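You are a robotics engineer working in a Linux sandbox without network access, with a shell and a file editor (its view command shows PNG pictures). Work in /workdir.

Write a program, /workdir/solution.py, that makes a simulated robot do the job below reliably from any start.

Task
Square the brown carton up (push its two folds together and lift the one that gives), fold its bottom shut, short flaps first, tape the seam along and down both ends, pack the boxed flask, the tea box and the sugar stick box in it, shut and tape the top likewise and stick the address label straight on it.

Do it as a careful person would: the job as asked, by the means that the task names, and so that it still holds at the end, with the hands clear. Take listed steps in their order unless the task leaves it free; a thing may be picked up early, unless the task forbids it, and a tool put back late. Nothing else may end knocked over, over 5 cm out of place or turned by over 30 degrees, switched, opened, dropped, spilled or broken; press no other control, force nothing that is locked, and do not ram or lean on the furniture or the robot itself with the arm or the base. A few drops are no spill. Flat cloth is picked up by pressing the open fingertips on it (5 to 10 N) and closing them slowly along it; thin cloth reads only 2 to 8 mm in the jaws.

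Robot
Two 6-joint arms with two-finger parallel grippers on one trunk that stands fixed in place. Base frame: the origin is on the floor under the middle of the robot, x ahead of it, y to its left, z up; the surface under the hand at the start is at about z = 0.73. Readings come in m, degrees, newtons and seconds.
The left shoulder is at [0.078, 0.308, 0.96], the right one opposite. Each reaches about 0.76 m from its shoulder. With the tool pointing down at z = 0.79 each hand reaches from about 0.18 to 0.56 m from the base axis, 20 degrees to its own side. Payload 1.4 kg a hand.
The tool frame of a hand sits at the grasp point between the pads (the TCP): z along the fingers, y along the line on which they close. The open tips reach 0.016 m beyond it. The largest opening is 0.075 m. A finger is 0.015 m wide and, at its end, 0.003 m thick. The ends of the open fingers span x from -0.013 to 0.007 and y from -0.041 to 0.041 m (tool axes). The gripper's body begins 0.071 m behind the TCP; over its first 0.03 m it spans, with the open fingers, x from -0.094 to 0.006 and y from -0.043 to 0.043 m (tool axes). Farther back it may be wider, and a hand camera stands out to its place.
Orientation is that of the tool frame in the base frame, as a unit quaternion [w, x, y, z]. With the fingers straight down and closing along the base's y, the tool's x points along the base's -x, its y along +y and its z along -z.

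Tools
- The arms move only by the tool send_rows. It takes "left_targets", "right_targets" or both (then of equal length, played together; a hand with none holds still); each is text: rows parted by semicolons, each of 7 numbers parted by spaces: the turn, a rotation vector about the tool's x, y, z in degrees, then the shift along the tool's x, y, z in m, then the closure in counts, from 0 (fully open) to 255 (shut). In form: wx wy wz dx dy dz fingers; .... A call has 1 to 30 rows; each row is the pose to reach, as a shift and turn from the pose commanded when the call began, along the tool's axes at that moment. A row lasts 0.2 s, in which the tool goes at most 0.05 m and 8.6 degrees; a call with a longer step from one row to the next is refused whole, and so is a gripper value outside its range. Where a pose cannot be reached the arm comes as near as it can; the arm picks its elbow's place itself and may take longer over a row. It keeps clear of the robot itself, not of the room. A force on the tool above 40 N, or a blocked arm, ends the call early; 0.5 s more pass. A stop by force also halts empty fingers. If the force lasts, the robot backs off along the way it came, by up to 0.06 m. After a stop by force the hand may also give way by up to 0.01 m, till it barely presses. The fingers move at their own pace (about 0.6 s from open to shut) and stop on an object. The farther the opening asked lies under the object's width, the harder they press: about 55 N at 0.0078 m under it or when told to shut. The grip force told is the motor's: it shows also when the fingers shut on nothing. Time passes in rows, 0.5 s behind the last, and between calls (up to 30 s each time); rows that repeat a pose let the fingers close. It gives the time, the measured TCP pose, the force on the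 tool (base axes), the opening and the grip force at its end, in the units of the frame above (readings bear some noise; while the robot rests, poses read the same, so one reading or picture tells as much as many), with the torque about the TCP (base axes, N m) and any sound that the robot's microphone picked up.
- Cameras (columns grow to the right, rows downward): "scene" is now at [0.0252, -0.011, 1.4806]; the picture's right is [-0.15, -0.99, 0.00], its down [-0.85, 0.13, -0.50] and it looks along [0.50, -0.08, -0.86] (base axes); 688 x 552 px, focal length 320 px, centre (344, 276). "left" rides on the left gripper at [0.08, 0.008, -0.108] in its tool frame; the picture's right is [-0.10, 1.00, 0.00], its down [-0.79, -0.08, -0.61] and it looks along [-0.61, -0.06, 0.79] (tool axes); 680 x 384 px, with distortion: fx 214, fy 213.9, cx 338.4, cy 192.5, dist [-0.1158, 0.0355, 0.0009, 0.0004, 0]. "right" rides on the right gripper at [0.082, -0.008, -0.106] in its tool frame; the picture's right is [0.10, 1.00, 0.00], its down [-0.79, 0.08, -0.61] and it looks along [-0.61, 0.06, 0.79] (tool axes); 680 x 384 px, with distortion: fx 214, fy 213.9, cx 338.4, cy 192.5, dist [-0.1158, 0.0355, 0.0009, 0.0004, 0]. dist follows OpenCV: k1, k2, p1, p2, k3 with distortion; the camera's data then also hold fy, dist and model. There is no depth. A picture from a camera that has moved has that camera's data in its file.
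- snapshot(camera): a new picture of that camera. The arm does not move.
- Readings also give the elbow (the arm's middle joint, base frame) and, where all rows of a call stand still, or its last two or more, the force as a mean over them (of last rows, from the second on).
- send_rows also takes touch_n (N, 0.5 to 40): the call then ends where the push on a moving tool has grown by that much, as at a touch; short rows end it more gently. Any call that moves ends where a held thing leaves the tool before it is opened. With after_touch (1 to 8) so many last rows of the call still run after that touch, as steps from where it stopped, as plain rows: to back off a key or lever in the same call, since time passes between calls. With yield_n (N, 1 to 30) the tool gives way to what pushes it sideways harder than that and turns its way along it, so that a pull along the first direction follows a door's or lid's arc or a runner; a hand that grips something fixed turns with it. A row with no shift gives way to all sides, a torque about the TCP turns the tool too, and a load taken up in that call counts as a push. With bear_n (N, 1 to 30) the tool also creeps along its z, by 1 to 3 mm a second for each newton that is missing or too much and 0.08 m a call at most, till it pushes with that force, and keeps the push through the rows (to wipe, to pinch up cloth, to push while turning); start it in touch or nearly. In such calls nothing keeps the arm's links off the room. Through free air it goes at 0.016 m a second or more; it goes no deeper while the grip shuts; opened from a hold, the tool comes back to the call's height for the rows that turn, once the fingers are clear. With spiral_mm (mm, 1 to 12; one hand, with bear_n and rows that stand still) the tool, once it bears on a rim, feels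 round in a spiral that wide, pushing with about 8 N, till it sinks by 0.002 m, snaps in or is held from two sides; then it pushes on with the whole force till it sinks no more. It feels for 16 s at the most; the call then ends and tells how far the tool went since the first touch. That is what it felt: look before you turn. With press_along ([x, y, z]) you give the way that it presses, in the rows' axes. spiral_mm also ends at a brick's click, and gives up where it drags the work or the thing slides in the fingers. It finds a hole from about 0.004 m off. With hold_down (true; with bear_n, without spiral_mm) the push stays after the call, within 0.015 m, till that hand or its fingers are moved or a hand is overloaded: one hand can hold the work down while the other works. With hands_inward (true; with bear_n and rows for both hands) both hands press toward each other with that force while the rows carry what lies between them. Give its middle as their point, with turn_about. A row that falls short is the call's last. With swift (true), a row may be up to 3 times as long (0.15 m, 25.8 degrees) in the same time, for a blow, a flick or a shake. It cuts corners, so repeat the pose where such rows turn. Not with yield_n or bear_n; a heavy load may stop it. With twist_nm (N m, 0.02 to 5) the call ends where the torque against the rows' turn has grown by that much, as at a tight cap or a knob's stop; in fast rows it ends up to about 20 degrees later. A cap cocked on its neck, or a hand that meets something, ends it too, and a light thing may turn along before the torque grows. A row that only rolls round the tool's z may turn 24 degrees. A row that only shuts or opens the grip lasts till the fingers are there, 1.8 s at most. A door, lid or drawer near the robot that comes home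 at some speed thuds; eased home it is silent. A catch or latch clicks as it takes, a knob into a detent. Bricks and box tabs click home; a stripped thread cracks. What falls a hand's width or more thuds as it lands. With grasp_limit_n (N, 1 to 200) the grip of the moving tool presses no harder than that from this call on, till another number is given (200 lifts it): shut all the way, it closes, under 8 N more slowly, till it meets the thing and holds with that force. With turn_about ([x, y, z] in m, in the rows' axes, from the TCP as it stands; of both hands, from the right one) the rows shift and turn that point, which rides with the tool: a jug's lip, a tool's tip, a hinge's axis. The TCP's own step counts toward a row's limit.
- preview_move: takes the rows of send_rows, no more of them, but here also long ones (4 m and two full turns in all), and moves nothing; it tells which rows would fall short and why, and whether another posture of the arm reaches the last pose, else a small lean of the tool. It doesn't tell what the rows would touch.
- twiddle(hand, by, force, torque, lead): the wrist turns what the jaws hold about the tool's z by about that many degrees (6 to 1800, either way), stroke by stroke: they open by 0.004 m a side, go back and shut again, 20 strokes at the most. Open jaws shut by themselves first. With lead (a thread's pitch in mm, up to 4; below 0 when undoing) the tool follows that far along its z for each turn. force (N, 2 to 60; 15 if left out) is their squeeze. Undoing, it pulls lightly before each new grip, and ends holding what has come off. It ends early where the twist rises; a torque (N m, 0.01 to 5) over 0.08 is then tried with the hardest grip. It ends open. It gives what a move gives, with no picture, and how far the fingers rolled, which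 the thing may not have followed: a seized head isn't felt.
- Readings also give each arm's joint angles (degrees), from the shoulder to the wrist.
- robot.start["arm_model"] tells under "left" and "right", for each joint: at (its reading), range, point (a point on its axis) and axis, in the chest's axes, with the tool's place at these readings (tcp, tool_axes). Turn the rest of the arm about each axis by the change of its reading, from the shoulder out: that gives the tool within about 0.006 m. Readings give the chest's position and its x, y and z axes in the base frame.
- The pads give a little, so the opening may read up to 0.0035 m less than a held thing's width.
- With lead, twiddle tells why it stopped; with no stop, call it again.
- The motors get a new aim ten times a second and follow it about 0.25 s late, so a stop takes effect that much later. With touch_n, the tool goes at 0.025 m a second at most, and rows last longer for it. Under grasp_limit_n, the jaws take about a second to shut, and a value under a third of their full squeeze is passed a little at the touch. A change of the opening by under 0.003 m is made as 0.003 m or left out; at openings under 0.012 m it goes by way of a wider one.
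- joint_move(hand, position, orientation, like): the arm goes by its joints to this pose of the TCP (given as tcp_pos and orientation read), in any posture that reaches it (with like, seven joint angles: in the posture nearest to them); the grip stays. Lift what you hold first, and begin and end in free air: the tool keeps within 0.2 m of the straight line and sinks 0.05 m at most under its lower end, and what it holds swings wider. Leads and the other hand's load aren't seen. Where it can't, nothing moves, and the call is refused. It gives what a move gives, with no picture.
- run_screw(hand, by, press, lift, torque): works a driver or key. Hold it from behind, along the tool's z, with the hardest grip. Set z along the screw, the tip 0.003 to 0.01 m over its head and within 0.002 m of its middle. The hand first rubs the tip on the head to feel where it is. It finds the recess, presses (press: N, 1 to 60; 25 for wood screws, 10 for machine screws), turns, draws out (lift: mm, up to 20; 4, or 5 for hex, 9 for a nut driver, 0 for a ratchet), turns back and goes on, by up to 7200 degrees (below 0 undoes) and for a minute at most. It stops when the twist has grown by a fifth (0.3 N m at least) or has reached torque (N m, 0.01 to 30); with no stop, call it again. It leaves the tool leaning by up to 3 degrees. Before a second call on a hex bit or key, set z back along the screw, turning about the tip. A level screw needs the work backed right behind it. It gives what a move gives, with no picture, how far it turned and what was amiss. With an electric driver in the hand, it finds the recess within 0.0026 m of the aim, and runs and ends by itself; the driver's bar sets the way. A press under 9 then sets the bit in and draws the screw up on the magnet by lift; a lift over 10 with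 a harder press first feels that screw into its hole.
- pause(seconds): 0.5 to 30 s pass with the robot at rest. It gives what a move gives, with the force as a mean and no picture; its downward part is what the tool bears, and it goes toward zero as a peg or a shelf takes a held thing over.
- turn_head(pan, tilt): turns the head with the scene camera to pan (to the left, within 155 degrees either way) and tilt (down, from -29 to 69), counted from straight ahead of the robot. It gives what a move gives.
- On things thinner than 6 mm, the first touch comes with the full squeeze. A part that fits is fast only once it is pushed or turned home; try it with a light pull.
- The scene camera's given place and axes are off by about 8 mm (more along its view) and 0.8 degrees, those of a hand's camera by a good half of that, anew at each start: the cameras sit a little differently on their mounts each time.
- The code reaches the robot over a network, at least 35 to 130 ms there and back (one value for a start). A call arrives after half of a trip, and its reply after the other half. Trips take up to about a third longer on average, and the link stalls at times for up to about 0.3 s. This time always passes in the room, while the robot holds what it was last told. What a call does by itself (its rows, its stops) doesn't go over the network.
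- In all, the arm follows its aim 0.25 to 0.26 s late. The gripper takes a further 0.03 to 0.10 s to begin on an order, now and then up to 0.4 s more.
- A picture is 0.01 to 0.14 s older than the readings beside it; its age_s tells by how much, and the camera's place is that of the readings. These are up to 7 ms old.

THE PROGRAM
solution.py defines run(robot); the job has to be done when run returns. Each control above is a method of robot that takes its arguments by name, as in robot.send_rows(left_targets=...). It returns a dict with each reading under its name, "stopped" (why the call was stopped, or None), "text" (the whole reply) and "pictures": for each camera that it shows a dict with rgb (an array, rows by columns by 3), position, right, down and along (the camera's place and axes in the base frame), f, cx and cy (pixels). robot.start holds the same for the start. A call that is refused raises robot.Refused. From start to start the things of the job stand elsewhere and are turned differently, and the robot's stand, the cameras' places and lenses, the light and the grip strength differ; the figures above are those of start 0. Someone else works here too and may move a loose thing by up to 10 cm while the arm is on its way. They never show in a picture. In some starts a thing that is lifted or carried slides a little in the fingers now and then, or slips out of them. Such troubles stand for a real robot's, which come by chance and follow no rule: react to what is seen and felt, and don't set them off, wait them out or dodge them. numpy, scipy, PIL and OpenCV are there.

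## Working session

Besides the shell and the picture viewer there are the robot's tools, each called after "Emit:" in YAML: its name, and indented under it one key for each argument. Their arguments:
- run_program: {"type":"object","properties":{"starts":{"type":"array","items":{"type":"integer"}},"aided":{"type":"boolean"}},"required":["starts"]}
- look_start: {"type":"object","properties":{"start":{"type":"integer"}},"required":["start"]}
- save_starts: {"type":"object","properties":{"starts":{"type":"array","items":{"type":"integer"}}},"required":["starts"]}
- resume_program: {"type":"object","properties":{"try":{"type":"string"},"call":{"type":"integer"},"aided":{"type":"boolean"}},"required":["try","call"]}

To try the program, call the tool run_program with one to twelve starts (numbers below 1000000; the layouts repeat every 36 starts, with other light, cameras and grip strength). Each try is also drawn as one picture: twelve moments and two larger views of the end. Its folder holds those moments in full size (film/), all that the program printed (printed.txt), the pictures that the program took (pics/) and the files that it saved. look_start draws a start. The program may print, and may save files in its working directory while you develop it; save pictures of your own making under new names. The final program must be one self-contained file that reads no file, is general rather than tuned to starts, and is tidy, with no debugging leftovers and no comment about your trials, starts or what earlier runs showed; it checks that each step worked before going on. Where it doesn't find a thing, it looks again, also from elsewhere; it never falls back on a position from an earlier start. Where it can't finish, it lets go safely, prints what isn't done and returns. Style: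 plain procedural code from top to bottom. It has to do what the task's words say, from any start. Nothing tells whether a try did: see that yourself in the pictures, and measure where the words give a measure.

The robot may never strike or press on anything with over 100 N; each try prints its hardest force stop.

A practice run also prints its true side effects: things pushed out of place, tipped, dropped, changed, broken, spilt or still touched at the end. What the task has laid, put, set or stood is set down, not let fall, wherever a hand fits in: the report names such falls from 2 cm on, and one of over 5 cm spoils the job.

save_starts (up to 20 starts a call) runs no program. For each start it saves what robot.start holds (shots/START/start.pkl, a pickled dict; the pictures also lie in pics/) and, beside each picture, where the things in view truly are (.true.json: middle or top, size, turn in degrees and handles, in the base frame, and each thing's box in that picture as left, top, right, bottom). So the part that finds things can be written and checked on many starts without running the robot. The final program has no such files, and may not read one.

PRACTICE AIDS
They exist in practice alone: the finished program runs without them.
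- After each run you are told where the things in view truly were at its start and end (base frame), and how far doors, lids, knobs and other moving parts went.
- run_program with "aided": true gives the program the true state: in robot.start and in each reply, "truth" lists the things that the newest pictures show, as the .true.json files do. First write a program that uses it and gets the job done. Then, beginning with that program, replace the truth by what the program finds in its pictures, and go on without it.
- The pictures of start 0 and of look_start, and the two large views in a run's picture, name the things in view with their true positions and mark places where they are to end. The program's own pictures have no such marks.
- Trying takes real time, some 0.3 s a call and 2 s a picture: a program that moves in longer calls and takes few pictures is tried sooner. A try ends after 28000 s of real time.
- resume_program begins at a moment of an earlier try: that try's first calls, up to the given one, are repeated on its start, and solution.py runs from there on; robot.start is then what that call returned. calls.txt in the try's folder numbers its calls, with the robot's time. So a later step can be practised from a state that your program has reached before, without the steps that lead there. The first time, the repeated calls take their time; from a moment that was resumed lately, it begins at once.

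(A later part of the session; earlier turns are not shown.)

```bash
cd /workdir; cat src/5_close.py
```

```text
# ---------------------------------------------------------------- folding the flaps

# A `box` is the middle of the standing carton's rim and its yaw. Places on it are counted along the seam toward the hand's
# own end, across it toward the far wall, and up from the rim.
LAST = 72


def at_box(hand, box, place, toe, lean, spin=0, width=0.0, spot=(0.003, 0, 0.016), push=(0, 0, 0), twist=0.0):
    """The hand's `spot` at a place on the box; the tool points down, toed toward the middle and leant toward the far wall."""
    centre, yaw = box
    axes = np.column_stack([SIDE[hand] * heading(yaw + 90), heading(yaw), Z])
    R = turn(Z, yaw) @ turn(Y, -lean) @ turn(X, -SIDE[hand] * toe) @ tool(spin, 90)
    point = centre + axes @ place
    return way(point - R @ spot, R, width, axes @ push, point, -twist * heading(yaw + 90))


def on_short_flap(hand, box, up, width, pull=0.0):
    return at_box(hand, box, (0.1218, -0.01, up), 0, 35, 0, width, push=(pull, 0, 0))


def behind_short_flap(hand, box, angle, radius, push=0.0, off=0.004):
    """The inner finger on the outside of a short flap that is folded by `angle`."""
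    place = (0.1218 + off * cos(angle) - radius * sin(angle), -0.01, radius * cos(angle) + off * sin(angle) - 0.0045)
    return at_box(hand, box, place, 0, 35, 0, WIDE, (0.003, -SIDE[hand] * 0.0395, 0.016), (-push * cos(angle), 0, -push * sin(angle)))


def on_long_flap(box, side, angle, width=0.0, down=4.0, twist=0.45, out=0.0, rise=0.0):
    """The left hand pinching the end of the far (1) or near (-1) long flap, which is folded by `angle`."""
    place = (0.09 + out, side * (0.085 - 0.062 * sin(angle) + 0.002 * cos(angle)), 0.062 * cos(angle) + 0.002 * sin(angle) + rise)
    return at_box("left", box, place, 68 if side > 0 else 62, side * angle, -90, width, push=(0, 0, -down), twist=side * twist)


def edge_on(box, place, toe, lean, down=0.0, back=0.0):
    """The right hand with the long edge of its shut fingers underneath, along the seam."""
    return at_box("right", box, place, toe, lean, -90, spot=(-0.013, 0, 0.016), push=(0, -back, -down))


def on_far_flap(box, up, down=0.0):
    return edge_on(box, (0.01, 0.022, up), 32, np.interp(up, (0.02, 0.1), (0, 12)), down, 0.2 * down)


def across(box, up, down=0.0, along=-0.02):
    """The right hand's long edge across the seam."""
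    R, seam = tool(box[1], 46), box[0] + (0.004 + up) * Z + along * heading(box[1] + 90)
    return way(seam + 0.035 * heading(box[1]) - R @ [-0.013, 0, 0.016], R, 0.0, -down * Z, seam)


def astride(box, up, down=0.0, out=0.0):
    """The left hand with a fingertip on each long flap. It pushes a little along the seam, too, which spares its wrist."""
    return at_box("left", box, (0.095 + out, 0, up), 45, 0, -90, 0.044, (0.007, 0, 0.016), (-down / 6, 0, -down))


def pinching_ease(box, things):
    return min(ease(hand, [on_short_flap(hand, box, 0.125, 0.06), on_short_flap(hand, box, 0.055, 0, 3)], things) for hand in HANDS)


def folding_ease(box, things):
    short = [[on_short_flap(hand, box, 0.125, 0.06), behind_short_flap(hand, box, 0, 0.11, 0, 0.02), behind_short_flap(hand, box, 115, 0.054, 7)] for hand in HANDS]
    left = [on_long_flap(box, 1, 0, 0.06, 0, 0, 0.06, 0.03), on_long_flap(box, 1, LAST), on_long_flap(box, -1, LAST)]
    right = [edge_on(box, (-0.058, -0.02, 0.12), 38, 15), edge_on(box, (-0.058, -0.036, -0.016), 38, 3, 5), on_far_flap(box, 0.006, 8)]
    return min(ease("left", short[0] + left, things), ease("right", short[1] + right, things))


def bend(flaps, angle):
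    """Notes how far flaps, by their numbers, have been folded at the most."""
    STATE["bent"][flaps] = np.maximum(STATE["bent"][flaps], angle)


def square_by_short_flaps(box, goal):
    """Pulls the carton square between both hands and sets it in place."""
    def pinch(box, *stage):
        return lambda hand: on_short_flap(hand, box, *stage)

    for hand in HANDS:
        travel(hand, pinch(box, 0.125, 0.06)(hand))
    confirm_carton()
    both(pinch(box, 0.11, 0.06), pinch(box, 0.055, 0.06), speed=0.08)
    both(pinch(box, 0.055, 0), grasp_limit_n=15)
    check(all(opening(hand) > 0.0015 for hand in HANDS), "a short flap isn't in the jaws")
    both(*[pinch(blend(box, goal, part), 0.057, 0, 3) for part in (0.25, 0.5, 0.75, 1)], speed=0.07, spin=25)
    note_carton(STATE["form"], goal)
    both(pinch(goal, 0.057, 0), pinch(goal, 0.057, 0.04), pinch(goal, 0.057, 0.04), pinch(goal, 0.105, 0.04), speed=0.08)


def fold_short_flaps():
    """Folds the short flaps past level, so that they stay mostly down."""
    form, box = STATE["form"], find_carton()

    def fold(*stage):
        return lambda hand: behind_short_flap(hand, box, *stage)

    if not STATE["bent"].any():
        if pinching_ease(box, obstacles("carton")) < -1:
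            box = tow(PLAN["shut " + form])
        square_by_short_flaps(box, on_rim(form, PLAN["shut " + form]))
        box = on_rim(form, PLAN["shut " + form])
    else:
        for hand in HANDS:
            travel(hand, fold(0, 0.115, 0, 0.02)(hand))
    both(fold(0, 0.115, 0, 0.02), fold(0, 0.072, 0, 0.02), speed=0.1)
    bend([0, 2], 90)
    both(*[fold(angle, 0.068, 3) for angle in (0, 15, 30)], fold(45, 0.068, 3.5), fold(60, 0.063, 4), fold(75, 0.056, 5), fold(90, 0.052, 5), speed=0.06)
    both(fold(125 if form == "bottom up" else 115, 0.054, 7), speed=0.05)
    check(all(lag(hand)[2] < 0.025 for hand in HANDS), "a short flap doesn't go down")
    bend([0, 2], 118)
    both(fold(90, 0.052, 2), fold(60, 0.06), fold(18, 0.13), speed=0.08)
    note_carton(form, box, sprung_back())


def pinch_long_flap(box, side, angle, out=0.0):
    move("left", on_long_flap(box, side, angle, 0.06, 0, 0, 0.05, 0.01), on_long_flap(box, side, angle, 0.06, 0, 0, out), speed=0.08)
    move("left", on_long_flap(box, side, angle, 0, 0, 0, out), grasp_limit_n=50)
    check(opening("left") > 0.0012, "a long flap isn't in the jaws")


def steer(box, goal, *hold):
    """Slides and turns the carton by its pinched near flap."""
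    move("left", *[on_long_flap(blend(box, goal, part), -1, *hold) for part in np.linspace(0.1, 1, 10)], speed=0.06, spin=20)


def steer_back():
    """Takes a half-shut carton back to where its flaps are folded, if it stands elsewhere."""
    form, box, near = STATE["form"], find_carton(), sprung_back()[1]
    goal = on_rim(form, PLAN["shut " + form])
    if apart(box, goal) > 0.04:
        travel("left", on_long_flap(box, -1, near, 0.06, 0, 0, 0.06, 0.03))
        pinch_long_flap(box, -1, near, -0.005)
        steer(box, goal, near, 0, 1, 0, -0.005)
        note_carton(form, goal, sprung_back())
        move("left", *[on_long_flap(goal, -1, near, 0.03, 0, 0, out) for out in (0, 0, 0.06)], speed=0.08)
        rest("left")


def roll_long_flap(box, side, angles, out=0.0):
    move("left", *[on_long_flap(box, side, angle, 0, 2 if side < 0 and angle < 50 else 4, out=out) for angle in angles], speed=0.05, spin=20)
    bend([2 + side], angles[-1] - skew("left"))
    check(skew("left") < 15, "a long flap doesn't go down")


def fold_long_flaps():
    """Rolls the far flap over the short ones while the right hand holds these down, then the near one. The left hand keeps hold of that."""
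    form, box, (_, near, _, far) = STATE["form"], find_carton(), sprung_back()
    travel("left", on_long_flap(box, 1, far, 0.06, 0, 0, 0.06, 0.03))
    travel("right", edge_on(box, (-0.058, -0.02, 0.12), 38, 15) if near < 15 else edge_on(box, (0.01, -0.02, 0.12), 34, 12))
    confirm_carton()
    if near < 15:
        move("right", edge_on(box, (-0.05, -0.03, 0.08), 42, 6), edge_on(box, (-0.05, -0.036, 0.06), 46, 3), speed=0.08, grasp_limit_n=200)
        trim("right")
        move("right", edge_on(box, (-0.066, -0.036, 0.045), 48, 3), edge_on(box, (-0.066, -0.036, 0.01), 40, 3, 3),
             edge_on(box, (-0.058, -0.036, -0.016), 38, 3, 5), speed=0.05)
        check(lag("right")[2] < 0.015, "the short flaps don't go down")
    pinch_long_flap(box, 1, far)
    roll_long_flap(box, 1, np.linspace(far, 52, 5)[1:])
    untrim("right")
    if near < 15:
        move("right", edge_on(box, (-0.04, -0.036, 0.06), 38, 6), edge_on(box, (0.01, -0.02, 0.11), 34, 12), speed=0.08)
    roll_long_flap(box, 1, (55, 64, LAST))
    move("right", on_far_flap(box, 0.1), on_far_flap(box, 0.04), speed=0.1)
    follow({"right": [on_far_flap(box, 0.022), on_far_flap(box, 0.016, 7)],
            "left": [on_long_flap(box, 1, LAST), on_long_flap(box, 1, LAST, 0, 1, 0.1)]}, speed=0.05)
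    move("left", *[on_long_flap(box, 1, LAST, 0.014, 0, 0, out) for out in (0, 0, 0.06)], speed=0.08)
    move("right", on_far_flap(box, 0.006, 8), speed=0.05)
    bend([3], 90)
    box = find_carton((90, near, 90, 86))
    move("left", on_long_flap(box, 1, 0, 0.06, 0, 0, 0.06, 0.02), on_long_flap(box, -1, near, 0.06, 0, 0, 0.06, 0.01), speed=0.1)
    pinch_long_flap(box, -1, near, -0.005)
    roll_long_flap(box, -1, np.linspace(near, LAST, 7)[1:], -0.005)
    move("right", on_far_flap(box, 0.03, 2), edge_on(box, (0.1, 0, 0.13), 20, 25), speed=0.08)
    note_carton(form, box, (90, LAST, 90, 84))
    return box


def hold_shut(box):
    """Turns the carton by its near flap to where it is taped, and changes the left hand's hold to one on top of both flaps."""
    form = STATE["form"]
    goal = on_rim(form, PLAN["tape " + form])
    held = blend(box, goal, 1.07 if form == "upright" else 1)
    steer(box, held, LAST + 5, 0, 2)
    note_carton(form, goal, (90, LAST, 90, 84))
    box = find_carton()
    travel("right", across(box, 0.09))
    move("right", across(box, 0.03), speed=0.08, grasp_limit_n=200)
    trim("right")
    follow({"right": [across(box, 0.02), across(box, 0.016, 8)],
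            "left": [on_long_flap(held, -1, LAST), on_long_flap(held, -1, LAST, 0, 1, 0.1)]}, speed=0.06)
    move("left", *[on_long_flap(held, -1, LAST, 0.014, 0, 0, 0, 0.005)] * 2, on_long_flap(held, -1, LAST, 0.014, 0, 0, 0.045, 0.02), speed=0.08)
    move("right", across(box, 0, 13), speed=0.06)
    box = find_carton((90, 75, 90, 90))
    move("left", astride(box, 0.05, 0, 0.06), astride(box, 0.04), astride(box, 0.012), speed=0.1)
    follow({"left": [astride(box, 0.004), astride(box, 0.004, 15)], "right": [across(box, 0, 13), across(box, 0)]}, speed=0.05)
    bend([1], 90)
    untrim("right")
    move("right", across(box, 0.06), speed=0.1)
    rest("right")
    check(lag("left")[2] < 0.01, "the long flaps don't lie flat")
    return find_carton(SHUT)


# ---------------------------------------------------------------- taping

ROLLER = np.array([0.1415, -0.0505, 0.029])
WALL = 0.1355


def rolling(box, along, up, tilt, ahead=0.0, down=0.0, aside=0.0, grasp=FOR_TAPING):
    """The gun upright with its roller over the seam, nose down but for `tilt`, pushing ahead along the seam and down."""
    centre, yaw = box
    forward_way = heading(yaw + 90)
    nose = -cos(tilt) * Z - sin(tilt) * forward_way
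    axes = np.column_stack([nose, np.cross(-heading(yaw), nose), -heading(yaw)])
    roller = centre + along * forward_way + aside * heading(yaw) + (0.004 + up) * Z
    return holding(grasp, roller - axes @ ROLLER, axes, push=ahead * forward_way - down * Z, at=ROLLER)


def roller_on(box):
    """Where the roller is along the seam, beside it and over the shut flaps."""
    _, spot, grip = ARMS["right"]["grasp"]
    across, along, up = (point_of("right", (ROLLER - spot) @ grip) - box[0]) @ turn(Z, box[1])
    return along, across, up - 0.004


def steadying(box, up, down=0.0):
    """The left hand on the taped far flap, clear of the gun."""
    R, tip = tool(box[1] - 142, 43), box[0] + turn(Z, box[1]) @ [0.058, -0.008, 0.004 + up]
    return way(tip - R @ [-0.013, 0, 0.016], R, 0.0, -down * Z, tip)


def beside(box):
    return at_box("left", box, (0.1, 0.15, 0.06), 45, 0, -90)


def taping_ease(box, things):
    gun = [rolling(box, *stage) for stage in ((-0.17, -0.04, 0), (-WALL, -0.06, 0, 6), (0.02, 0.012, 20, 1, 6), (WALL, -0.06, 45, -6),
                                              (WALL, -0.06, 25, -6), (0.14, 0.01, 45), (0.16, 0.04, 15))]
    left = [on_long_flap(box, -1, LAST + 5), on_long_flap(box, -1, LAST, 0.014, 0, 0, 0.045, 0.02), astride(box, 0.05, 0, 0.06),
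            astride(box, 0.004, 15), beside(box), steadying(box, 0.05), steadying(box, 0, 15)]
    between = min(arms_apart(steadying(box, 0, 15), rolling(box, *stage)) for stage in ((0.1, 0.012, 42, 1, 6), (0.14, 0.01, 45, 1, 5)))
    return min(ease("right", gun, things, cover(FOR_TAPING)), ease("right", [across(box, 0.09), across(box, 0, 13)], things),
               ease("left", left, things), (between - 0.035) / 0.03)


def roll(box, *stages, speed=0.05):
    """Takes the roller through stages and steers it back toward the seam. Tells whether tape was heard to unwind."""
    move("right", *[rolling(box, *stage, aside=STATE["aside"], grasp=ARMS["right"]["grasp"]) for stage in stages], speed=speed)
    STATE["aside"] = np.clip(STATE["aside"] - 0.6 * roller_on(box)[1], -0.015, 0.015)
    return "rip" in str(STATE["last"].get("heard"))


def note_slip():
    """Sees how the gun has slid and turned in the fingers, and allows for that from now on."""
    view, (p, R) = look(), pose("right")
    drawn = np.linalg.norm((view["colour"] - STATE["drawings"])[..., :2], axis=-1) < 0.12
    parts, evidence = shape("gun", dict(view, hidden=drawn | view["hidden"] & (view["colour"][..., 2] < -0.8)))[:2]

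    def grasp(slip):
        return "gun", HANDLE + [slip[0], 0, slip[1]], turn(Y, slip[2]) @ FOR_TAPING[2]

    def model(slip):
        _, spot, grip = grasp(slip)
        return [p + (part - spot) @ grip @ R.T for part in parts]

    slip, match = locate(view, model, evidence, [np.zeros(3)], (0.002, 0.008, 5))
    if match > 0.5:
        ARMS["right"]["grasp"] = grasp(slip)
        check(abs(slip[2]) < 14, "the gun has slid too far in the fingers")


def start_strip(box):
    """Takes the gun and rolls it up the first end wall, while the left hand keeps the flaps shut. Returns where the roller met that wall."""
    for _ in range(4):
        try:
            pick_up("right", FOR_TAPING, THINGS["gun"][1])
            travel("right", rolling(box, -0.17, -0.04, 0))
            note_slip()
            move("right", rolling(box, -0.155, -0.06, 0, grasp=ARMS["right"]["grasp"]), speed=0.06)
            trim("right")
            STATE["aside"] = 0.0
            heard = [roll(box, (-WALL, -0.06, 0), (-WALL, -0.06, 0, 6), speed=0.04)]
            wall = roller_on(box)[0]
            heard.append(roll(box, (wall, -0.025, 2, 6, -1.5), speed=0.04))
            if any(heard):
                return wall
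            roll(box, (-WALL, -0.04, 0), (-0.17, -0.04, 0))
            raise Trouble("the tape doesn't take hold")
        except Trouble as trouble:
            print("Starting the strip: %s." % trouble)
            move("left", astride(box, 0.004, 15))
            let_go("right")
            rest("right")
            ready_gun()
    raise Trouble("the strip can't be started")


def mount_edge(box, wall):
    """Pushes the roller up the first wall till it slips over the edge, and sets it on the flaps."""
    for up in np.arange(-0.005, 0.04, 0.005):
        roll(box, (wall, up, 5, 5, -1.5), speed=0.04)
        if roller_on(box)[0] > wall + 0.014:
            break
    along, _, up = roller_on(box)
    along = max(along - 0.004, wall + 0.024)
    roll(box, (along, up, 8, 1, 1), (along, 0.012, 8, 0.5, 7), speed=0.06)
    return along


def run_strip(box, wall):
    """Rolls the strip on along the seam and down the other end wall, and cuts it."""
    along = mount_edge(box, wall)
    while along > wall - 0.01 and roller_on(box)[0] > wall + 0.02:
        along -= 0.006
        roll(box, (along, 0.012, 8, 0, 6))
    if roller_on(box)[2] < -0.005:
        roll(box, (wall, -0.025, 5), (wall, -0.025, 5, 5))
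        mount_edge(box, wall)
    roll(box, (-0.06, 0.012, 8, 1, 6))
    roll(box, (-0.02, 0.012, 10, 1, 7))
    check(roller_on(box)[2] > -0.012, "the roller isn't on the seam")
    move("left", astride(box, 0.004), astride(box, 0.04, 0, 0.02), beside(box), speed=0.1)
    lead = 0.0
    for along, tilt in ((0.02, 20), (0.06, 32), (0.1, 42)):
        roll(box, (along - lead, 0.012, tilt, 1, 6), speed=0.06)
        lead += roller_on(box)[0] - along
    move("left", steadying(box, 0.05), steadying(box, 0.01), speed=0.1)
    move("left", steadying(box, 0, 15), speed=0.08)
    end_strip(box, along - lead)
    untrim("right")
    move("left", steadying(box, 0), steadying(box, 0.04), beside(box), speed=0.1)


def end_strip(box, start):
    """Drops the roller over the last edge, rolls it up that wall nearly to the edge and down again, and cuts the tape."""
    for highest in (-0.019, -0.028):
        for along in np.arange(start + 0.01, 0.18, 0.01):
            if roller_on(box)[2] > -0.008:
                roll(box, (along, 0.01, 45, 1, 5))
        roll(box, (0.14, -0.04, 45), (WALL, -0.04, 45, -6))
        wall, _, height = roller_on(box)
        for up in np.arange(-0.034, 0, 0.006):
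            if roller_on(box)[2] < highest:
                roll(box, (WALL, up, 45, -6), speed=0.04)
        if roller_on(box)[0] > wall - 0.005 and roller_on(box)[2] < -0.005:
            break
    low = np.clip(-0.1 - height, -0.075, -0.055)
    roll(box, (WALL, low, 45, -6, 1), speed=0.04)
    roll(box, (WALL, low, 25, -6), speed=0.04)
    roll(box, (0.145, -0.055, 27), (0.16, -0.03, 25), speed=0.06)
    roll(box, (0.16, 0.04, 15), speed=0.06)


def bare_length(view, box, path):
    """How much of a path over the carton, given along the seam and up from the rim at every 2 mm, shows bare card."""
    points = box[0] + np.array([along * heading(box[1] + 90) + up * Z for along, up in path])
    red = np.array([map_coordinates(view["colour"][..., 0], project(view, points + aside * heading(box[1])).T[::-1], order=1)
                    for aside in (-0.01, 0, 0.01, -0.045, 0.045)])
    return 0.002 * ((red.min(0) > 0.75 * BROWN[0]) & (red[:3].mean(0) < red[3:].mean(0) + 0.055)).sum()


def before_first_wall(box):
    """A way from which the right hand's camera sees the end wall that faces away from the robot."""
    ways = [way(box[0] + turn(Z, box[1]) @ place, tool(box[1] + swing, pitch, roll), WIDE) for place, swing, pitch, roll in (
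        ((0, -0.2, 0.04), 0, 20, 0), ((0, -0.2, 0.08), -15, 35, -45), ((-0.05, -0.23, 0.04), -15, 20, 0), ((-0.1, -0.2, 0.08), -15, 20, -45))]
    return max(ways, key=lambda option: ease("right", [option], obstacles()))


def missing_tape():
    """How much of the seam and of the end walls' upper part is seen without tape."""
    box, down = find_carton(SHUT), np.arange(0, -0.04, -0.002)
    missing = bare_length(look(), box, [(along, 0.004) for along in np.arange(-0.135, 0.1235, 0.002)] + [(0.1235, up) for up in down])
    travel("right", before_first_wall(box))
    missing += bare_length(look("right"), box, [(-0.1235, up) for up in down])
    rest("right")
    return missing


def ready_gun():
    """Lays the gun so that it can be taken with the hand's camera toward its nose."""
    survey("gun")
    for _ in range(3):
        if STATE["attitude"] != ON_PLATE or grasp_ease("right", FOR_TAPING, THINGS["gun"], obstacles("gun")) < 0.3 or apart(THINGS["gun"], PLAN["gun"]) > 0.08:
            shift_gun(PLAN["gun"])


def hold_sealed():
    """Sets the left hand on flaps that a strip with gaps already holds."""
    form = STATE["form"]
    box = slide_to(PLAN["tape " + form])
    travel("left", astride(box, 0.04))
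    move("left", astride(box, 0.004), astride(box, 0.004, 15), speed=0.06)
    return find_carton(SHUT)


def well_taped():
    return missing_tape() < (0.009 if STATE["strips"] < 4 else 0.025)


def shut_and_tape(end):
    prepare("gun")
    if not STATE["sealed"] or not well_taped():
        ready_gun()
        if STATE["bent"].max() < 100:
            fold_short_flaps()
        elif not STATE["sealed"]:
            steer_back()
        box = hold_sealed() if STATE["sealed"] else hold_shut(fold_long_flaps())
        wall = start_strip(box)
        STATE["strips"] += 1
        run_strip(box, wall)
        put_down("right", PLAN["gun"])
        rest(*HANDS)
        check(well_taped(), "the tape has a gap")
    DONE.add(end + " taped")
    if end == "bottom":
        STATE.update(bent=np.zeros(4), sealed=False, strips=0)


def return_gun():
    survey("gun")
    shift_gun(PLAN["gun back"])
    (centre, yaw, _), place = THINGS["gun"], STATE["gun place"]
    check(STATE["attitude"] == ON_PLATE and np.linalg.norm(centre - place[0]) < 0.042 and abs(wrap(yaw - place[1])) < 25, "the gun isn't back in its place")
    DONE.add("gun back")
```

```bash
cd /workdir; cat src/1_arm.py
```

```text
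"""Sets up a flat carton, tapes its bottom, packs three boxes, tapes its top and labels it.

Lengths are in metres, angles in degrees, forces in newtons, all in the robot's base frame unless said otherwise.
"""
import re
from contextlib import suppress
from itertools import product

import cv2
import numpy as np
from scipy.ndimage import map_coordinates
from scipy.spatial.transform import Rotation

X, Y, Z = np.eye(3)
TABLE = 0.73
HANDS = ("left", "right")
SIDE = {"left": 1.0, "right": -1.0}
CHANCE = np.random.default_rng(0)

STATE = {}   # the robot, its last reply and what has been learnt about the cameras and the table
ARMS = {}    # for each hand: its calibration, the way it was last sent to and what it holds
THINGS = {}  # for each thing on the table: the middle of its footprint, its yaw and its size
PLAN = {}    # for each stage of the job: the place on the table at which the arms can do it
DONE = set()


class Trouble(Exception):
    """A step did not work."""


def check(worked, complaint):
    if not worked:
        raise Trouble(complaint)


# ---------------------------------------------------------------- geometry

def cos(degrees):
    return np.cos(np.radians(degrees))


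def sin(degrees):
    return np.sin(np.radians(degrees))


def heading(degrees):
    return np.array([cos(degrees), sin(degrees), 0.0])


def wrap(degrees, period=360):
    return (degrees + period / 2) % period - period / 2


def turn(axis, degrees):
    x, y, z = axis
    cross = np.array([[0, -z, y], [z, 0, -x], [-y, x, 0]])
    angle = np.radians(degrees)[..., None, None]
    return np.eye(3) + np.sin(angle) * cross + (1 - np.cos(angle)) * (cross @ cross)


def rotvec(axes):
    return Rotation.from_matrix(axes).as_rotvec(degrees=True)


def tool(yaw, pitch, roll=0.0):
    """Axes of a tool that points along `yaw`, `pitch` below the level, with its camera underneath."""
    return turn(Z, yaw) @ turn(Y, pitch - 90) @ np.diag([-1.0, 1, -1]) @ turn(Z, roll)


def on_table(x, y):
    return np.array([x, y, TABLE])


def block(centre, size):
    return np.array([[x, y, z] for x in (-0.5, 0.5) for y in (-0.5, 0.5) for z in (-0.5, 0.5)]) * size + centre


def posed(parts, x, y, yaw):
    axes = turn(Z, yaw)
    return [on_table(x, y) + part @ axes.T for part in parts]


def blend(one, other, part):
    """The place, a middle and a yaw, part of the way from one to another."""
    return one[0] + (other[0] - one[0]) * part, one[1] + (other[1] - one[1]) * part


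def apart(one, other):
    """How far two places differ, with a degree counted as two millimetres."""
    return np.hypot(np.linalg.norm((one[0] - other[0])[:2]), 0.002 * wrap(one[1] - other[1], 180))


def gap(one, other):
    """The gap between the footprints of two things; negative where they overlap."""
    sides = [turn(Z, yaw)[:2, :2] for _, yaw, _ in (one, other)]
    normals = np.hstack(sides).T
    extent = sum(np.abs(normals @ axes) @ np.asarray(thing[2][:2]) / 2 for axes, thing in zip(sides, (one, other)))
    return (np.abs(normals @ (one[0] - other[0])[:2]) - extent).max()


# ---------------------------------------------------------------- the arms

LIMITS = np.array([[-148, 173], [-88, 118], [2, 175], [-88, 88], [2, 178], [-118, 118]], float)
SAFE_LIMITS = LIMITS + [[0, 0], [0, 0], [18, 0], [0, 0], [0, 0], [0, 0]]
STIFFNESS = np.array([80.0, 80, 80, 10, 10, 10])
FELL_SHORT = " hand out of reach, approached as far as the arm can"
TIP = np.array([0, 0, 0.016])
WIDE = 0.075
HAND_BALLS = np.array([[-0.003, 0, 0.006, 0.011], [-0.01, 0, -0.018, 0.02], [-0.02, 0, -0.042, 0.03], [-0.058, 0, -0.052, 0.028],
                       [-0.015, 0.025, -0.08, 0.026], [-0.015, -0.025, -0.08, 0.026], [-0.072, 0.025, -0.08, 0.026],
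                       [-0.072, -0.025, -0.08, 0.026], [-0.044, 0, -0.12, 0.038], [-0.044, 0, -0.165, 0.04],
                       [0.08, 0, -0.108, 0.022], [0.035, 0, -0.11, 0.015]])
TRUNK = [(on_table(0.04, 0), 0, (0.24, 0.86, 0.14)), (on_table(0, 0), 0, (0.14, 0.14, 0.8)),
         (on_table(0.06, 0.3), 0, (0.1, 0.1, 0.28)), (on_table(0.06, -0.3), 0, (0.1, 0.1, 0.28))]


def root(hand):
    return np.array([0.06, 0.3 * SIDE[hand], 0.96]) + ARMS[hand]["shift"]


def forward(hand, q):
    """Shoulder, elbow, wrist, wrist centre and TCP at these joint angles, and the tool's axes."""
    s, q = -SIDE[hand], np.transpose(q)
    r1 = turn(Z, s * q[0])
    r2 = r1 @ turn(Y, q[1])
    r3 = r2 @ turn(Y, q[2] - 90)
    r4 = r3 @ turn(Y, q[3] - 90)
    r6 = r4 @ turn(X, -s * (q[4] - 90)) @ turn(Z, -s * q[5])
    links = [r1 @ [0.02, 0, 0], r2 @ [0, 0, 0.264], r3 @ [0.245, 0, 0.06], r4 @ [0, 0, -0.074], r6 @ [-0.044, 0, -0.1663]]
    return root(hand) + np.cumsum(links, axis=0), r6 @ np.diag([-1.0, 1, -1])


def inverse(hand, p, R):
    """Joint angles for this pose, and how many degrees (or millimetres of stretch) are left to the arm's limits."""
    s = -SIDE[hand]
    wrist = p - R @ [0.044, 0, 0.1663] - root(hand)
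    yaw = np.degrees(np.arctan2(wrist[1], wrist[0]))
    local = turn(Z, -yaw) @ R @ np.diag([-1.0, 1, -1])
    pitch = wrap(np.degrees(np.arctan2(local[2, 2], -local[0, 2])) - 90) + 90
    side = np.degrees(np.arcsin(np.clip(-local[1, 2], -1, 1)))
    a = np.hypot(wrist[0], wrist[1]) - 0.02 - 0.074 * cos(pitch)
    b = wrist[2] + 0.074 * sin(pitch)
    upper, lower = 0.264, np.hypot(0.245, 0.06)
    d = min(np.hypot(a, b), 0.997 * (upper + lower))
    q2 = 90 - np.degrees(np.arctan2(b, a) + np.arccos(np.clip((upper ** 2 + d ** 2 - lower ** 2) / (2 * upper * d), -1, 1)))
    q3 = np.degrees(np.arccos(np.clip((d ** 2 - upper ** 2 - lower ** 2) / (2 * upper * lower), -1, 1)) + np.arctan2(0.06, 0.245))
    roll = (turn(Y, pitch - 90) @ turn(X, side)).T @ local
    q = np.array([s * yaw, q2, q3, pitch - q2 - q3 + 90, 90 - s * side, -s * np.degrees(np.arctan2(roll[1, 0], roll[0, 0]))])
    return q, min(spare(hand, q), (upper + lower - np.hypot(a, b)) * 1000)


def spare(hand, q):
    read = q - ARMS[hand]["offset"]
    return min((read - LIMITS[:, 0]).min(), (LIMITS[:, 1] - read).min())


def wind_up(hand, q, wrench):
    """How far the soft joints give while the hand exerts this force and torque. An arm that gives much more counts as blocked."""
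    if not wrench.any():
        return np.zeros(6)
    points, R = forward(hand, q)
    s = -SIDE[hand]
    across = turn(Z, s * q[0]) @ Y
    ahead = turn(Z, s * q[0]) @ turn(Y, q[1] + q[2] + q[3] - 180) @ X
    axes = np.array([s * Z, across, across, across, -s * ahead, s * R[:, 2]])
    levers = points[4] - np.vstack([root(hand), points[[0, 1, 2, 3, 3]]])
    give = np.degrees((np.cross(axes, levers) @ wrench[:3] + axes @ wrench[3:]) / STIFFNESS)
    return give * 18.5 / max(np.linalg.norm(give @ axes), 18.5)


def way(p, R, width=None, push=(0, 0, 0), at=None, twist=(0, 0, 0)):
    """A true pose of the TCP, the opening, and what the hand exerts there: `push` at the point `at`, and `twist`."""
    p, push = np.array(p, float), np.array(push, float)
    return p, R, width, np.r_[push, twist + np.cross(np.zeros(3) if at is None else at - p, push)]


def read_pose(hand):
    w, x, y, z = STATE["last"][hand + "_orientation"]
    return np.array(STATE["last"][hand + "_tcp_pos"]), Rotation.from_quat([x, y, z, w]).as_matrix()


def joints(hand):
    p, R = read_pose(hand)
    return inverse(hand, p + ARMS[hand]["shift"], R)[0] + ARMS[hand]["offset"]


def pose(hand):
    points, R = forward(hand, joints(hand))
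    return points[4], R


def point_of(hand, spot):
    p, R = pose(hand)
    return p + R @ spot


def lag(hand):
    """How far the TCP is from where it was sent."""
    return pose(hand)[0] - ARMS[hand]["way"][0]


def skew(hand):
    """By how much the tool is turned from where it was sent."""
    return np.linalg.norm(rotvec(pose(hand)[1] @ ARMS[hand]["way"][1].T))


def opening(hand):
    return STATE["last"][hand + "_opening"]


def command(hand, p, R, wrench):
    """The pose to send so that the soft arm truly stands at (p, R) while it exerts the wrench."""
    q, margin = inverse(hand, p, R)
    check(margin > -25, "the %s arm doesn't reach" % hand)
    points, axes = forward(hand, np.clip(q - ARMS[hand]["offset"] + ARMS[hand]["trim"] + wind_up(hand, q, wrench), *SAFE_LIMITS.T))
    return points[4] - ARMS[hand]["shift"], axes


def trim(*hands):
    """From now on, aims further by what the joints lag behind."""
    for hand in hands:
        behind = inverse(hand, *ARMS[hand]["way"][:2])[0] - joints(hand)
        ARMS[hand]["trim"] = np.clip(ARMS[hand]["trim"] + behind, -3, 3)


def untrim(*hands):
    for hand in hands:
        ARMS[hand]["trim"] = np.zeros(6)


def rows_for(paths, speed, spin):
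    """Rows that take the hands along their paths: the number of the way that each leads to, and each hand's aim."""
    rows, aims = [], {hand: ARMS[hand]["aim"] for hand in paths}
    for k, ways in enumerate(zip(*paths.values())):
        legs = {}
        for hand, (p, R, _, wrench) in zip(paths, ways):
            (p0, R0), (p1, R1) = aims[hand], command(hand, p, R, wrench)
            legs[hand], aims[hand] = (p0, R0, p1 - p0, rotvec(R0.T @ R1)), (p1, R1)
        seconds = max(max(np.linalg.norm(shift) / speed, np.linalg.norm(swing) / spin) for _, _, shift, swing in legs.values())
        count = max(1, int(np.ceil(seconds / 0.2 - 1e-6)))
        for part in np.arange(1, count + 1) / count:
            rows.append((k, {hand: (p0 + shift * part, R0 @ Rotation.from_rotvec(swing * part, degrees=True).as_matrix())
                             for hand, (p0, R0, shift, swing) in legs.items()}))
    return rows


def follow(paths, speed=0.2, spin=40.0, **options):
    """Plays equally long lists of ways for the given hands, together. A way that falls short is left for the next one."""
    paths = {hand: [(p, R, ARMS[hand]["way"][2] if width is None else width, wrench) for p, R, width, wrench in path] for hand, path in paths.items()}
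    rows = rows_for(paths, speed, spin)
    while rows:
        count = int(np.ceil(len(rows) / np.ceil(len(rows) / 30)))
        chunk, rows, texts = rows[:count], rows[count:], {}
        for hand, path in paths.items():
            p0, R0 = ARMS[hand]["aim"]
            texts[hand + "_targets"] = "; ".join("%.3f %.3f %.3f %.5f %.5f %.5f %d" % (
                *rotvec(R0.T @ aims[hand][1]), *(R0.T @ (aims[hand][0] - p0)), round(255 * (1 - path[k][2] / WIDE))) for k, aims in chunk)
        STATE["last"] = STATE["robot"].send_rows(**texts, **options)
        short = {hand: re.match(r"row (\d+)", STATE["last"].get(hand + FELL_SHORT, "")) for hand in paths}
        k, aims = chunk[min([int(found[1]) for found in short.values() if found] + [count]) - 1]
        for hand, path in paths.items():
            ARMS[hand].update(way=path[k], aim=aims[hand])
        if STATE["last"]["stopped"]:
            resume_after_stop(paths)
            raise Trouble(STATE["last"]["stopped"])
        if any(short.values()):
            for hand in paths:
                if short[hand]:
                    ARMS[hand].update(aim=command(hand, *pose(hand), paths[hand][k][3]), adrift=True)
                paths[hand] = paths[hand][k + 1:]
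            rows = rows_for(paths, speed, spin)


def settle(hand):
    """After a stop or a short row the hand's aim is known only roughly. A joint move, in free air, sets it anew."""
    p, R = ARMS[hand]["aim"]
    if ARMS[hand]["adrift"]:
        with suppress(STATE["robot"].Refused):
            STATE["last"] = STATE["robot"].joint_move(hand=hand, position=p.tolist(), like=list(STATE["last"][hand + "_joint angles"]),
                                                      orientation=np.roll(Rotation.from_matrix(R).as_quat(), 1).tolist())
            ARMS[hand]["adrift"] = False


def resume_after_stop(moving):
    """A stop leaves both hands limp where they stand."""
    for hand in HANDS:
        ARMS[hand].update(aim=read_pose(hand), adrift=True)
        if "(%s hand): the held thing left" % hand in STATE["last"]["stopped"]:
            ARMS[hand]["held"] = []
        if hand in moving:
            ARMS[hand]["way"] = way(*pose(hand), ARMS[hand]["way"][2])
            untrim(hand)


def move(hand, *path, **options):
    follow({hand: path}, **options)


def both(*makers, **options):
    follow({hand: [make(hand) for make in makers] for hand in HANDS}, **options)


def body(hand, q, width, held):
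    """Middles and radii of balls that cover the forearm, the hand and what it holds."""
    (_, elbow, wrist, centre, tcp), R = forward(hand, q)
    ahead = np.cross(centre - wrist, turn(Z, -SIDE[hand] * np.transpose(q)[0]) @ Y)
    spread = np.array([0, width / 2, 0, 0])
    balls = np.vstack([HAND_BALLS[:3] + spread, HAND_BALLS[:3] - spread, HAND_BALLS[3:], *held])
    arm = [np.linspace(elbow, wrist, 6, axis=-2), np.linspace(centre, centre + 0.6 * ahead, 2, axis=-2)]
    middles = np.concatenate(arm + [tcp[..., None, :] + balls[:, :3] @ np.swapaxes(R, -1, -2)], axis=-2)
    return middles, np.r_[np.full(8, 0.042), balls[:, 3]]


def present_body(hand):
    return body(hand, joints(hand), opening(hand), ARMS[hand]["held"])


def room(middles, radii, things):
    """How far balls keep from the trunk and from the things. A fourth figure in a size tells how far the front leans back."""
    gaps = []
    for centre, yaw, size in TRUNK + list(things):
        local = (middles - centre) @ turn(Z, yaw)
        d = np.abs(local) - np.multiply(size[:3], (0.5, 0.5, 1))
        gaps.append(np.linalg.norm(np.maximum(d, 0), axis=-1) + np.minimum(d.max(-1), 0))
        if len(size) > 3:
            gaps[-1] = np.maximum(gaps[-1], (local + size[0] / 2 * X) @ (sin(size[3]) * Z - cos(size[3]) * X))
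    return (np.min(gaps, axis=0) - radii).min(-1)


def obstacles(*but):
    return [thing for name, thing in THINGS.items() if name not in but]


def route(hand, start, end):
    """Joint angles to pass so that the arm keeps clear of the table, the things and the other arm, with its wrist ahead of its shoulder."""
    others, sizes = present_body("left" if hand == "right" else "right")
    things, ends = obstacles(), np.array([start, end])

    def clearance(q):
        middles, radii = body(hand, q, ARMS[hand]["way"][2], ARMS[hand]["held"])
        between = (np.linalg.norm(middles[..., None, :] - others, axis=-1) - sizes).min(-1) - 0.01
        ahead = ((middles[..., 6, :] - root(hand)) * (turn(Z, -SIDE[hand] * q[:, 0]) @ X)).sum(-1) - 0.06
        return np.min([room(middles, radii, things), (np.minimum(between, middles[..., 2] - TABLE) - radii).min(-1), ahead], axis=0)

    tight = clearance(ends)

    def free(a, b, margin=0.03):
        q = np.linspace(a, b, int(np.abs(b - a).max() / 2.5) + 2)
        need = np.minimum((tight + 0.001 * np.abs(q[:, None] - ends).max(-1)).min(-1), margin) - 0.003
        return (clearance(q) >= need).all()

    def scattered(q, by):
        return np.clip(q + CHANCE.normal(size=6) * by, LIMITS[:, 0] + [8, 8, 25, 8, 8, 8], LIMITS[:, 1] - 8)

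    def length(a, b, c):
        middles = body(hand, np.vstack([np.linspace(a, b, 5), np.linspace(b, c, 5)]), 0, ARMS[hand]["held"])[0]
        return np.linalg.norm(np.diff(middles, axis=0), axis=-1).sum()

    def drawn_tight(path):
        for i in CHANCE.permutation(list(range(1, len(path) - 1)) * 150):
            a, b, c = path[i - 1:i + 2]
            q = scattered(b + ((a + c) / 2 - b) * CHANCE.uniform(0, 0.4), CHANCE.uniform(0, 8))
            if length(a, q, c) < length(a, b, c) and free(a, q, 0.04) and free(q, c, 0.04):
                path[i] = q
        return path[1:]

    trees = [[[start]], [[end]]]
    for k in range(2000):
        ours, theirs = trees[k % 2], trees[1 - k % 2]
        target = scattered(ends[k % 2], CHANCE.uniform(10, 50))
        path = min(ours, key=lambda branch: np.linalg.norm(branch[-1] - target))
        if k > 0:
            step = path[-1] + (target - path[-1]) * min(1, 30 / np.linalg.norm(target - path[-1]))
            if not free(path[-1], step):
                continue
            path = path + [step]
            ours.append(path)
        other = min(theirs, key=lambda branch: np.linalg.norm(branch[-1] - path[-1]))
        if free(path[-1], other[-1]):
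            path = other + path[::-1] if k % 2 else path + other[::-1]
            short = [start]
            while len(path) > 1:
                path = path[next(i for i in range(len(path) - 1, 0, -1) if i == 1 or free(path[0], path[i])):]
                short.append(path[0])
            return drawn_tight(short)
    raise Trouble("the %s arm finds no free way" % hand)


def travel(hand, goal):
    """Takes a hand through free air to a way."""
    p, R, width, wrench = ARMS[hand]["way"]
    if goal[2] is not None:
        width = goal[2]
        ARMS[hand]["way"] = p, R, width, wrench
    q = [inverse(hand, p, R)[0]]
    for via in route(hand, q[0], inverse(hand, *goal[:2])[0]):
        q += list(np.linspace(q[-1], via, int(np.abs(via - q[-1]).max() * 2) + 2)[1:])
    points, axes = forward(hand, np.array(q))
    steps = np.maximum(np.linalg.norm(np.diff(points[4], axis=0), axis=1) / 0.036,
                       np.linalg.norm(rotvec(np.swapaxes(axes[:-1], 1, 2) @ axes[1:]), axis=1) / 7.2)
    rows = np.flatnonzero(np.diff(np.floor(np.cumsum(steps)))) + 1
    untrim(hand)
    settle(hand)
    move(hand, *[(points[4][i], axes[i], width, wrench) for i in rows], goal, speed=0.23, spin=42)
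    check(np.linalg.norm(lag(hand)) < 0.04, "the %s hand doesn't get there" % hand)
    settle(hand)


def resting(hand):
    """A way aside, out of the scene camera's view of the table."""
    return way([0.2, 0.56 * SIDE[hand], 1.02], tool(45 * SIDE[hand], 70), WIDE)


def at_rest(hand):
    return np.linalg.norm(pose(hand)[0] - resting(hand)[0]) < 0.03


def rest(*hands):
    for hand in hands:
        if not at_rest(hand):
            check(not ARMS[hand]["held"], "the %s hand isn't free" % hand)
            travel(hand, resting(hand))


def arms_apart(left, right):
    """How far the arms keep from each other in the postures that they are sent to for these ways."""
    bodies = []
    for hand, (p, R, width, wrench) in zip(HANDS, (left, right)):
        q = inverse(hand, p, R)[0]
        bodies.append(body(hand, q + wind_up(hand, q, wrench), width, ()))
    (middles, radii), (others, sizes) = bodies
    return (np.linalg.norm(middles[:, None] - others, axis=-1) - radii[:, None] - sizes).min()


def ease(hand, ways, things, held=()):
    """How well ways suit the arm's reach and the room between the things: 1 is ample, below 0 they don't fit."""
    worst = 1.0
    for p, R, width, wrench in ways:
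        q, margin = inverse(hand, p, R)
        if margin < -10:
            return margin / 10
        middles, radii = body(hand, q, width, held)
        camera = (p + R @ HAND_BALLS[10, :3])[2] - HAND_BALLS[10, 3] - TABLE
        worst = min(worst, margin / 10, spare(hand, q + wind_up(hand, q, wrench)) / 10, min(room(middles, radii, things), camera) / 0.02)
    return worst
```

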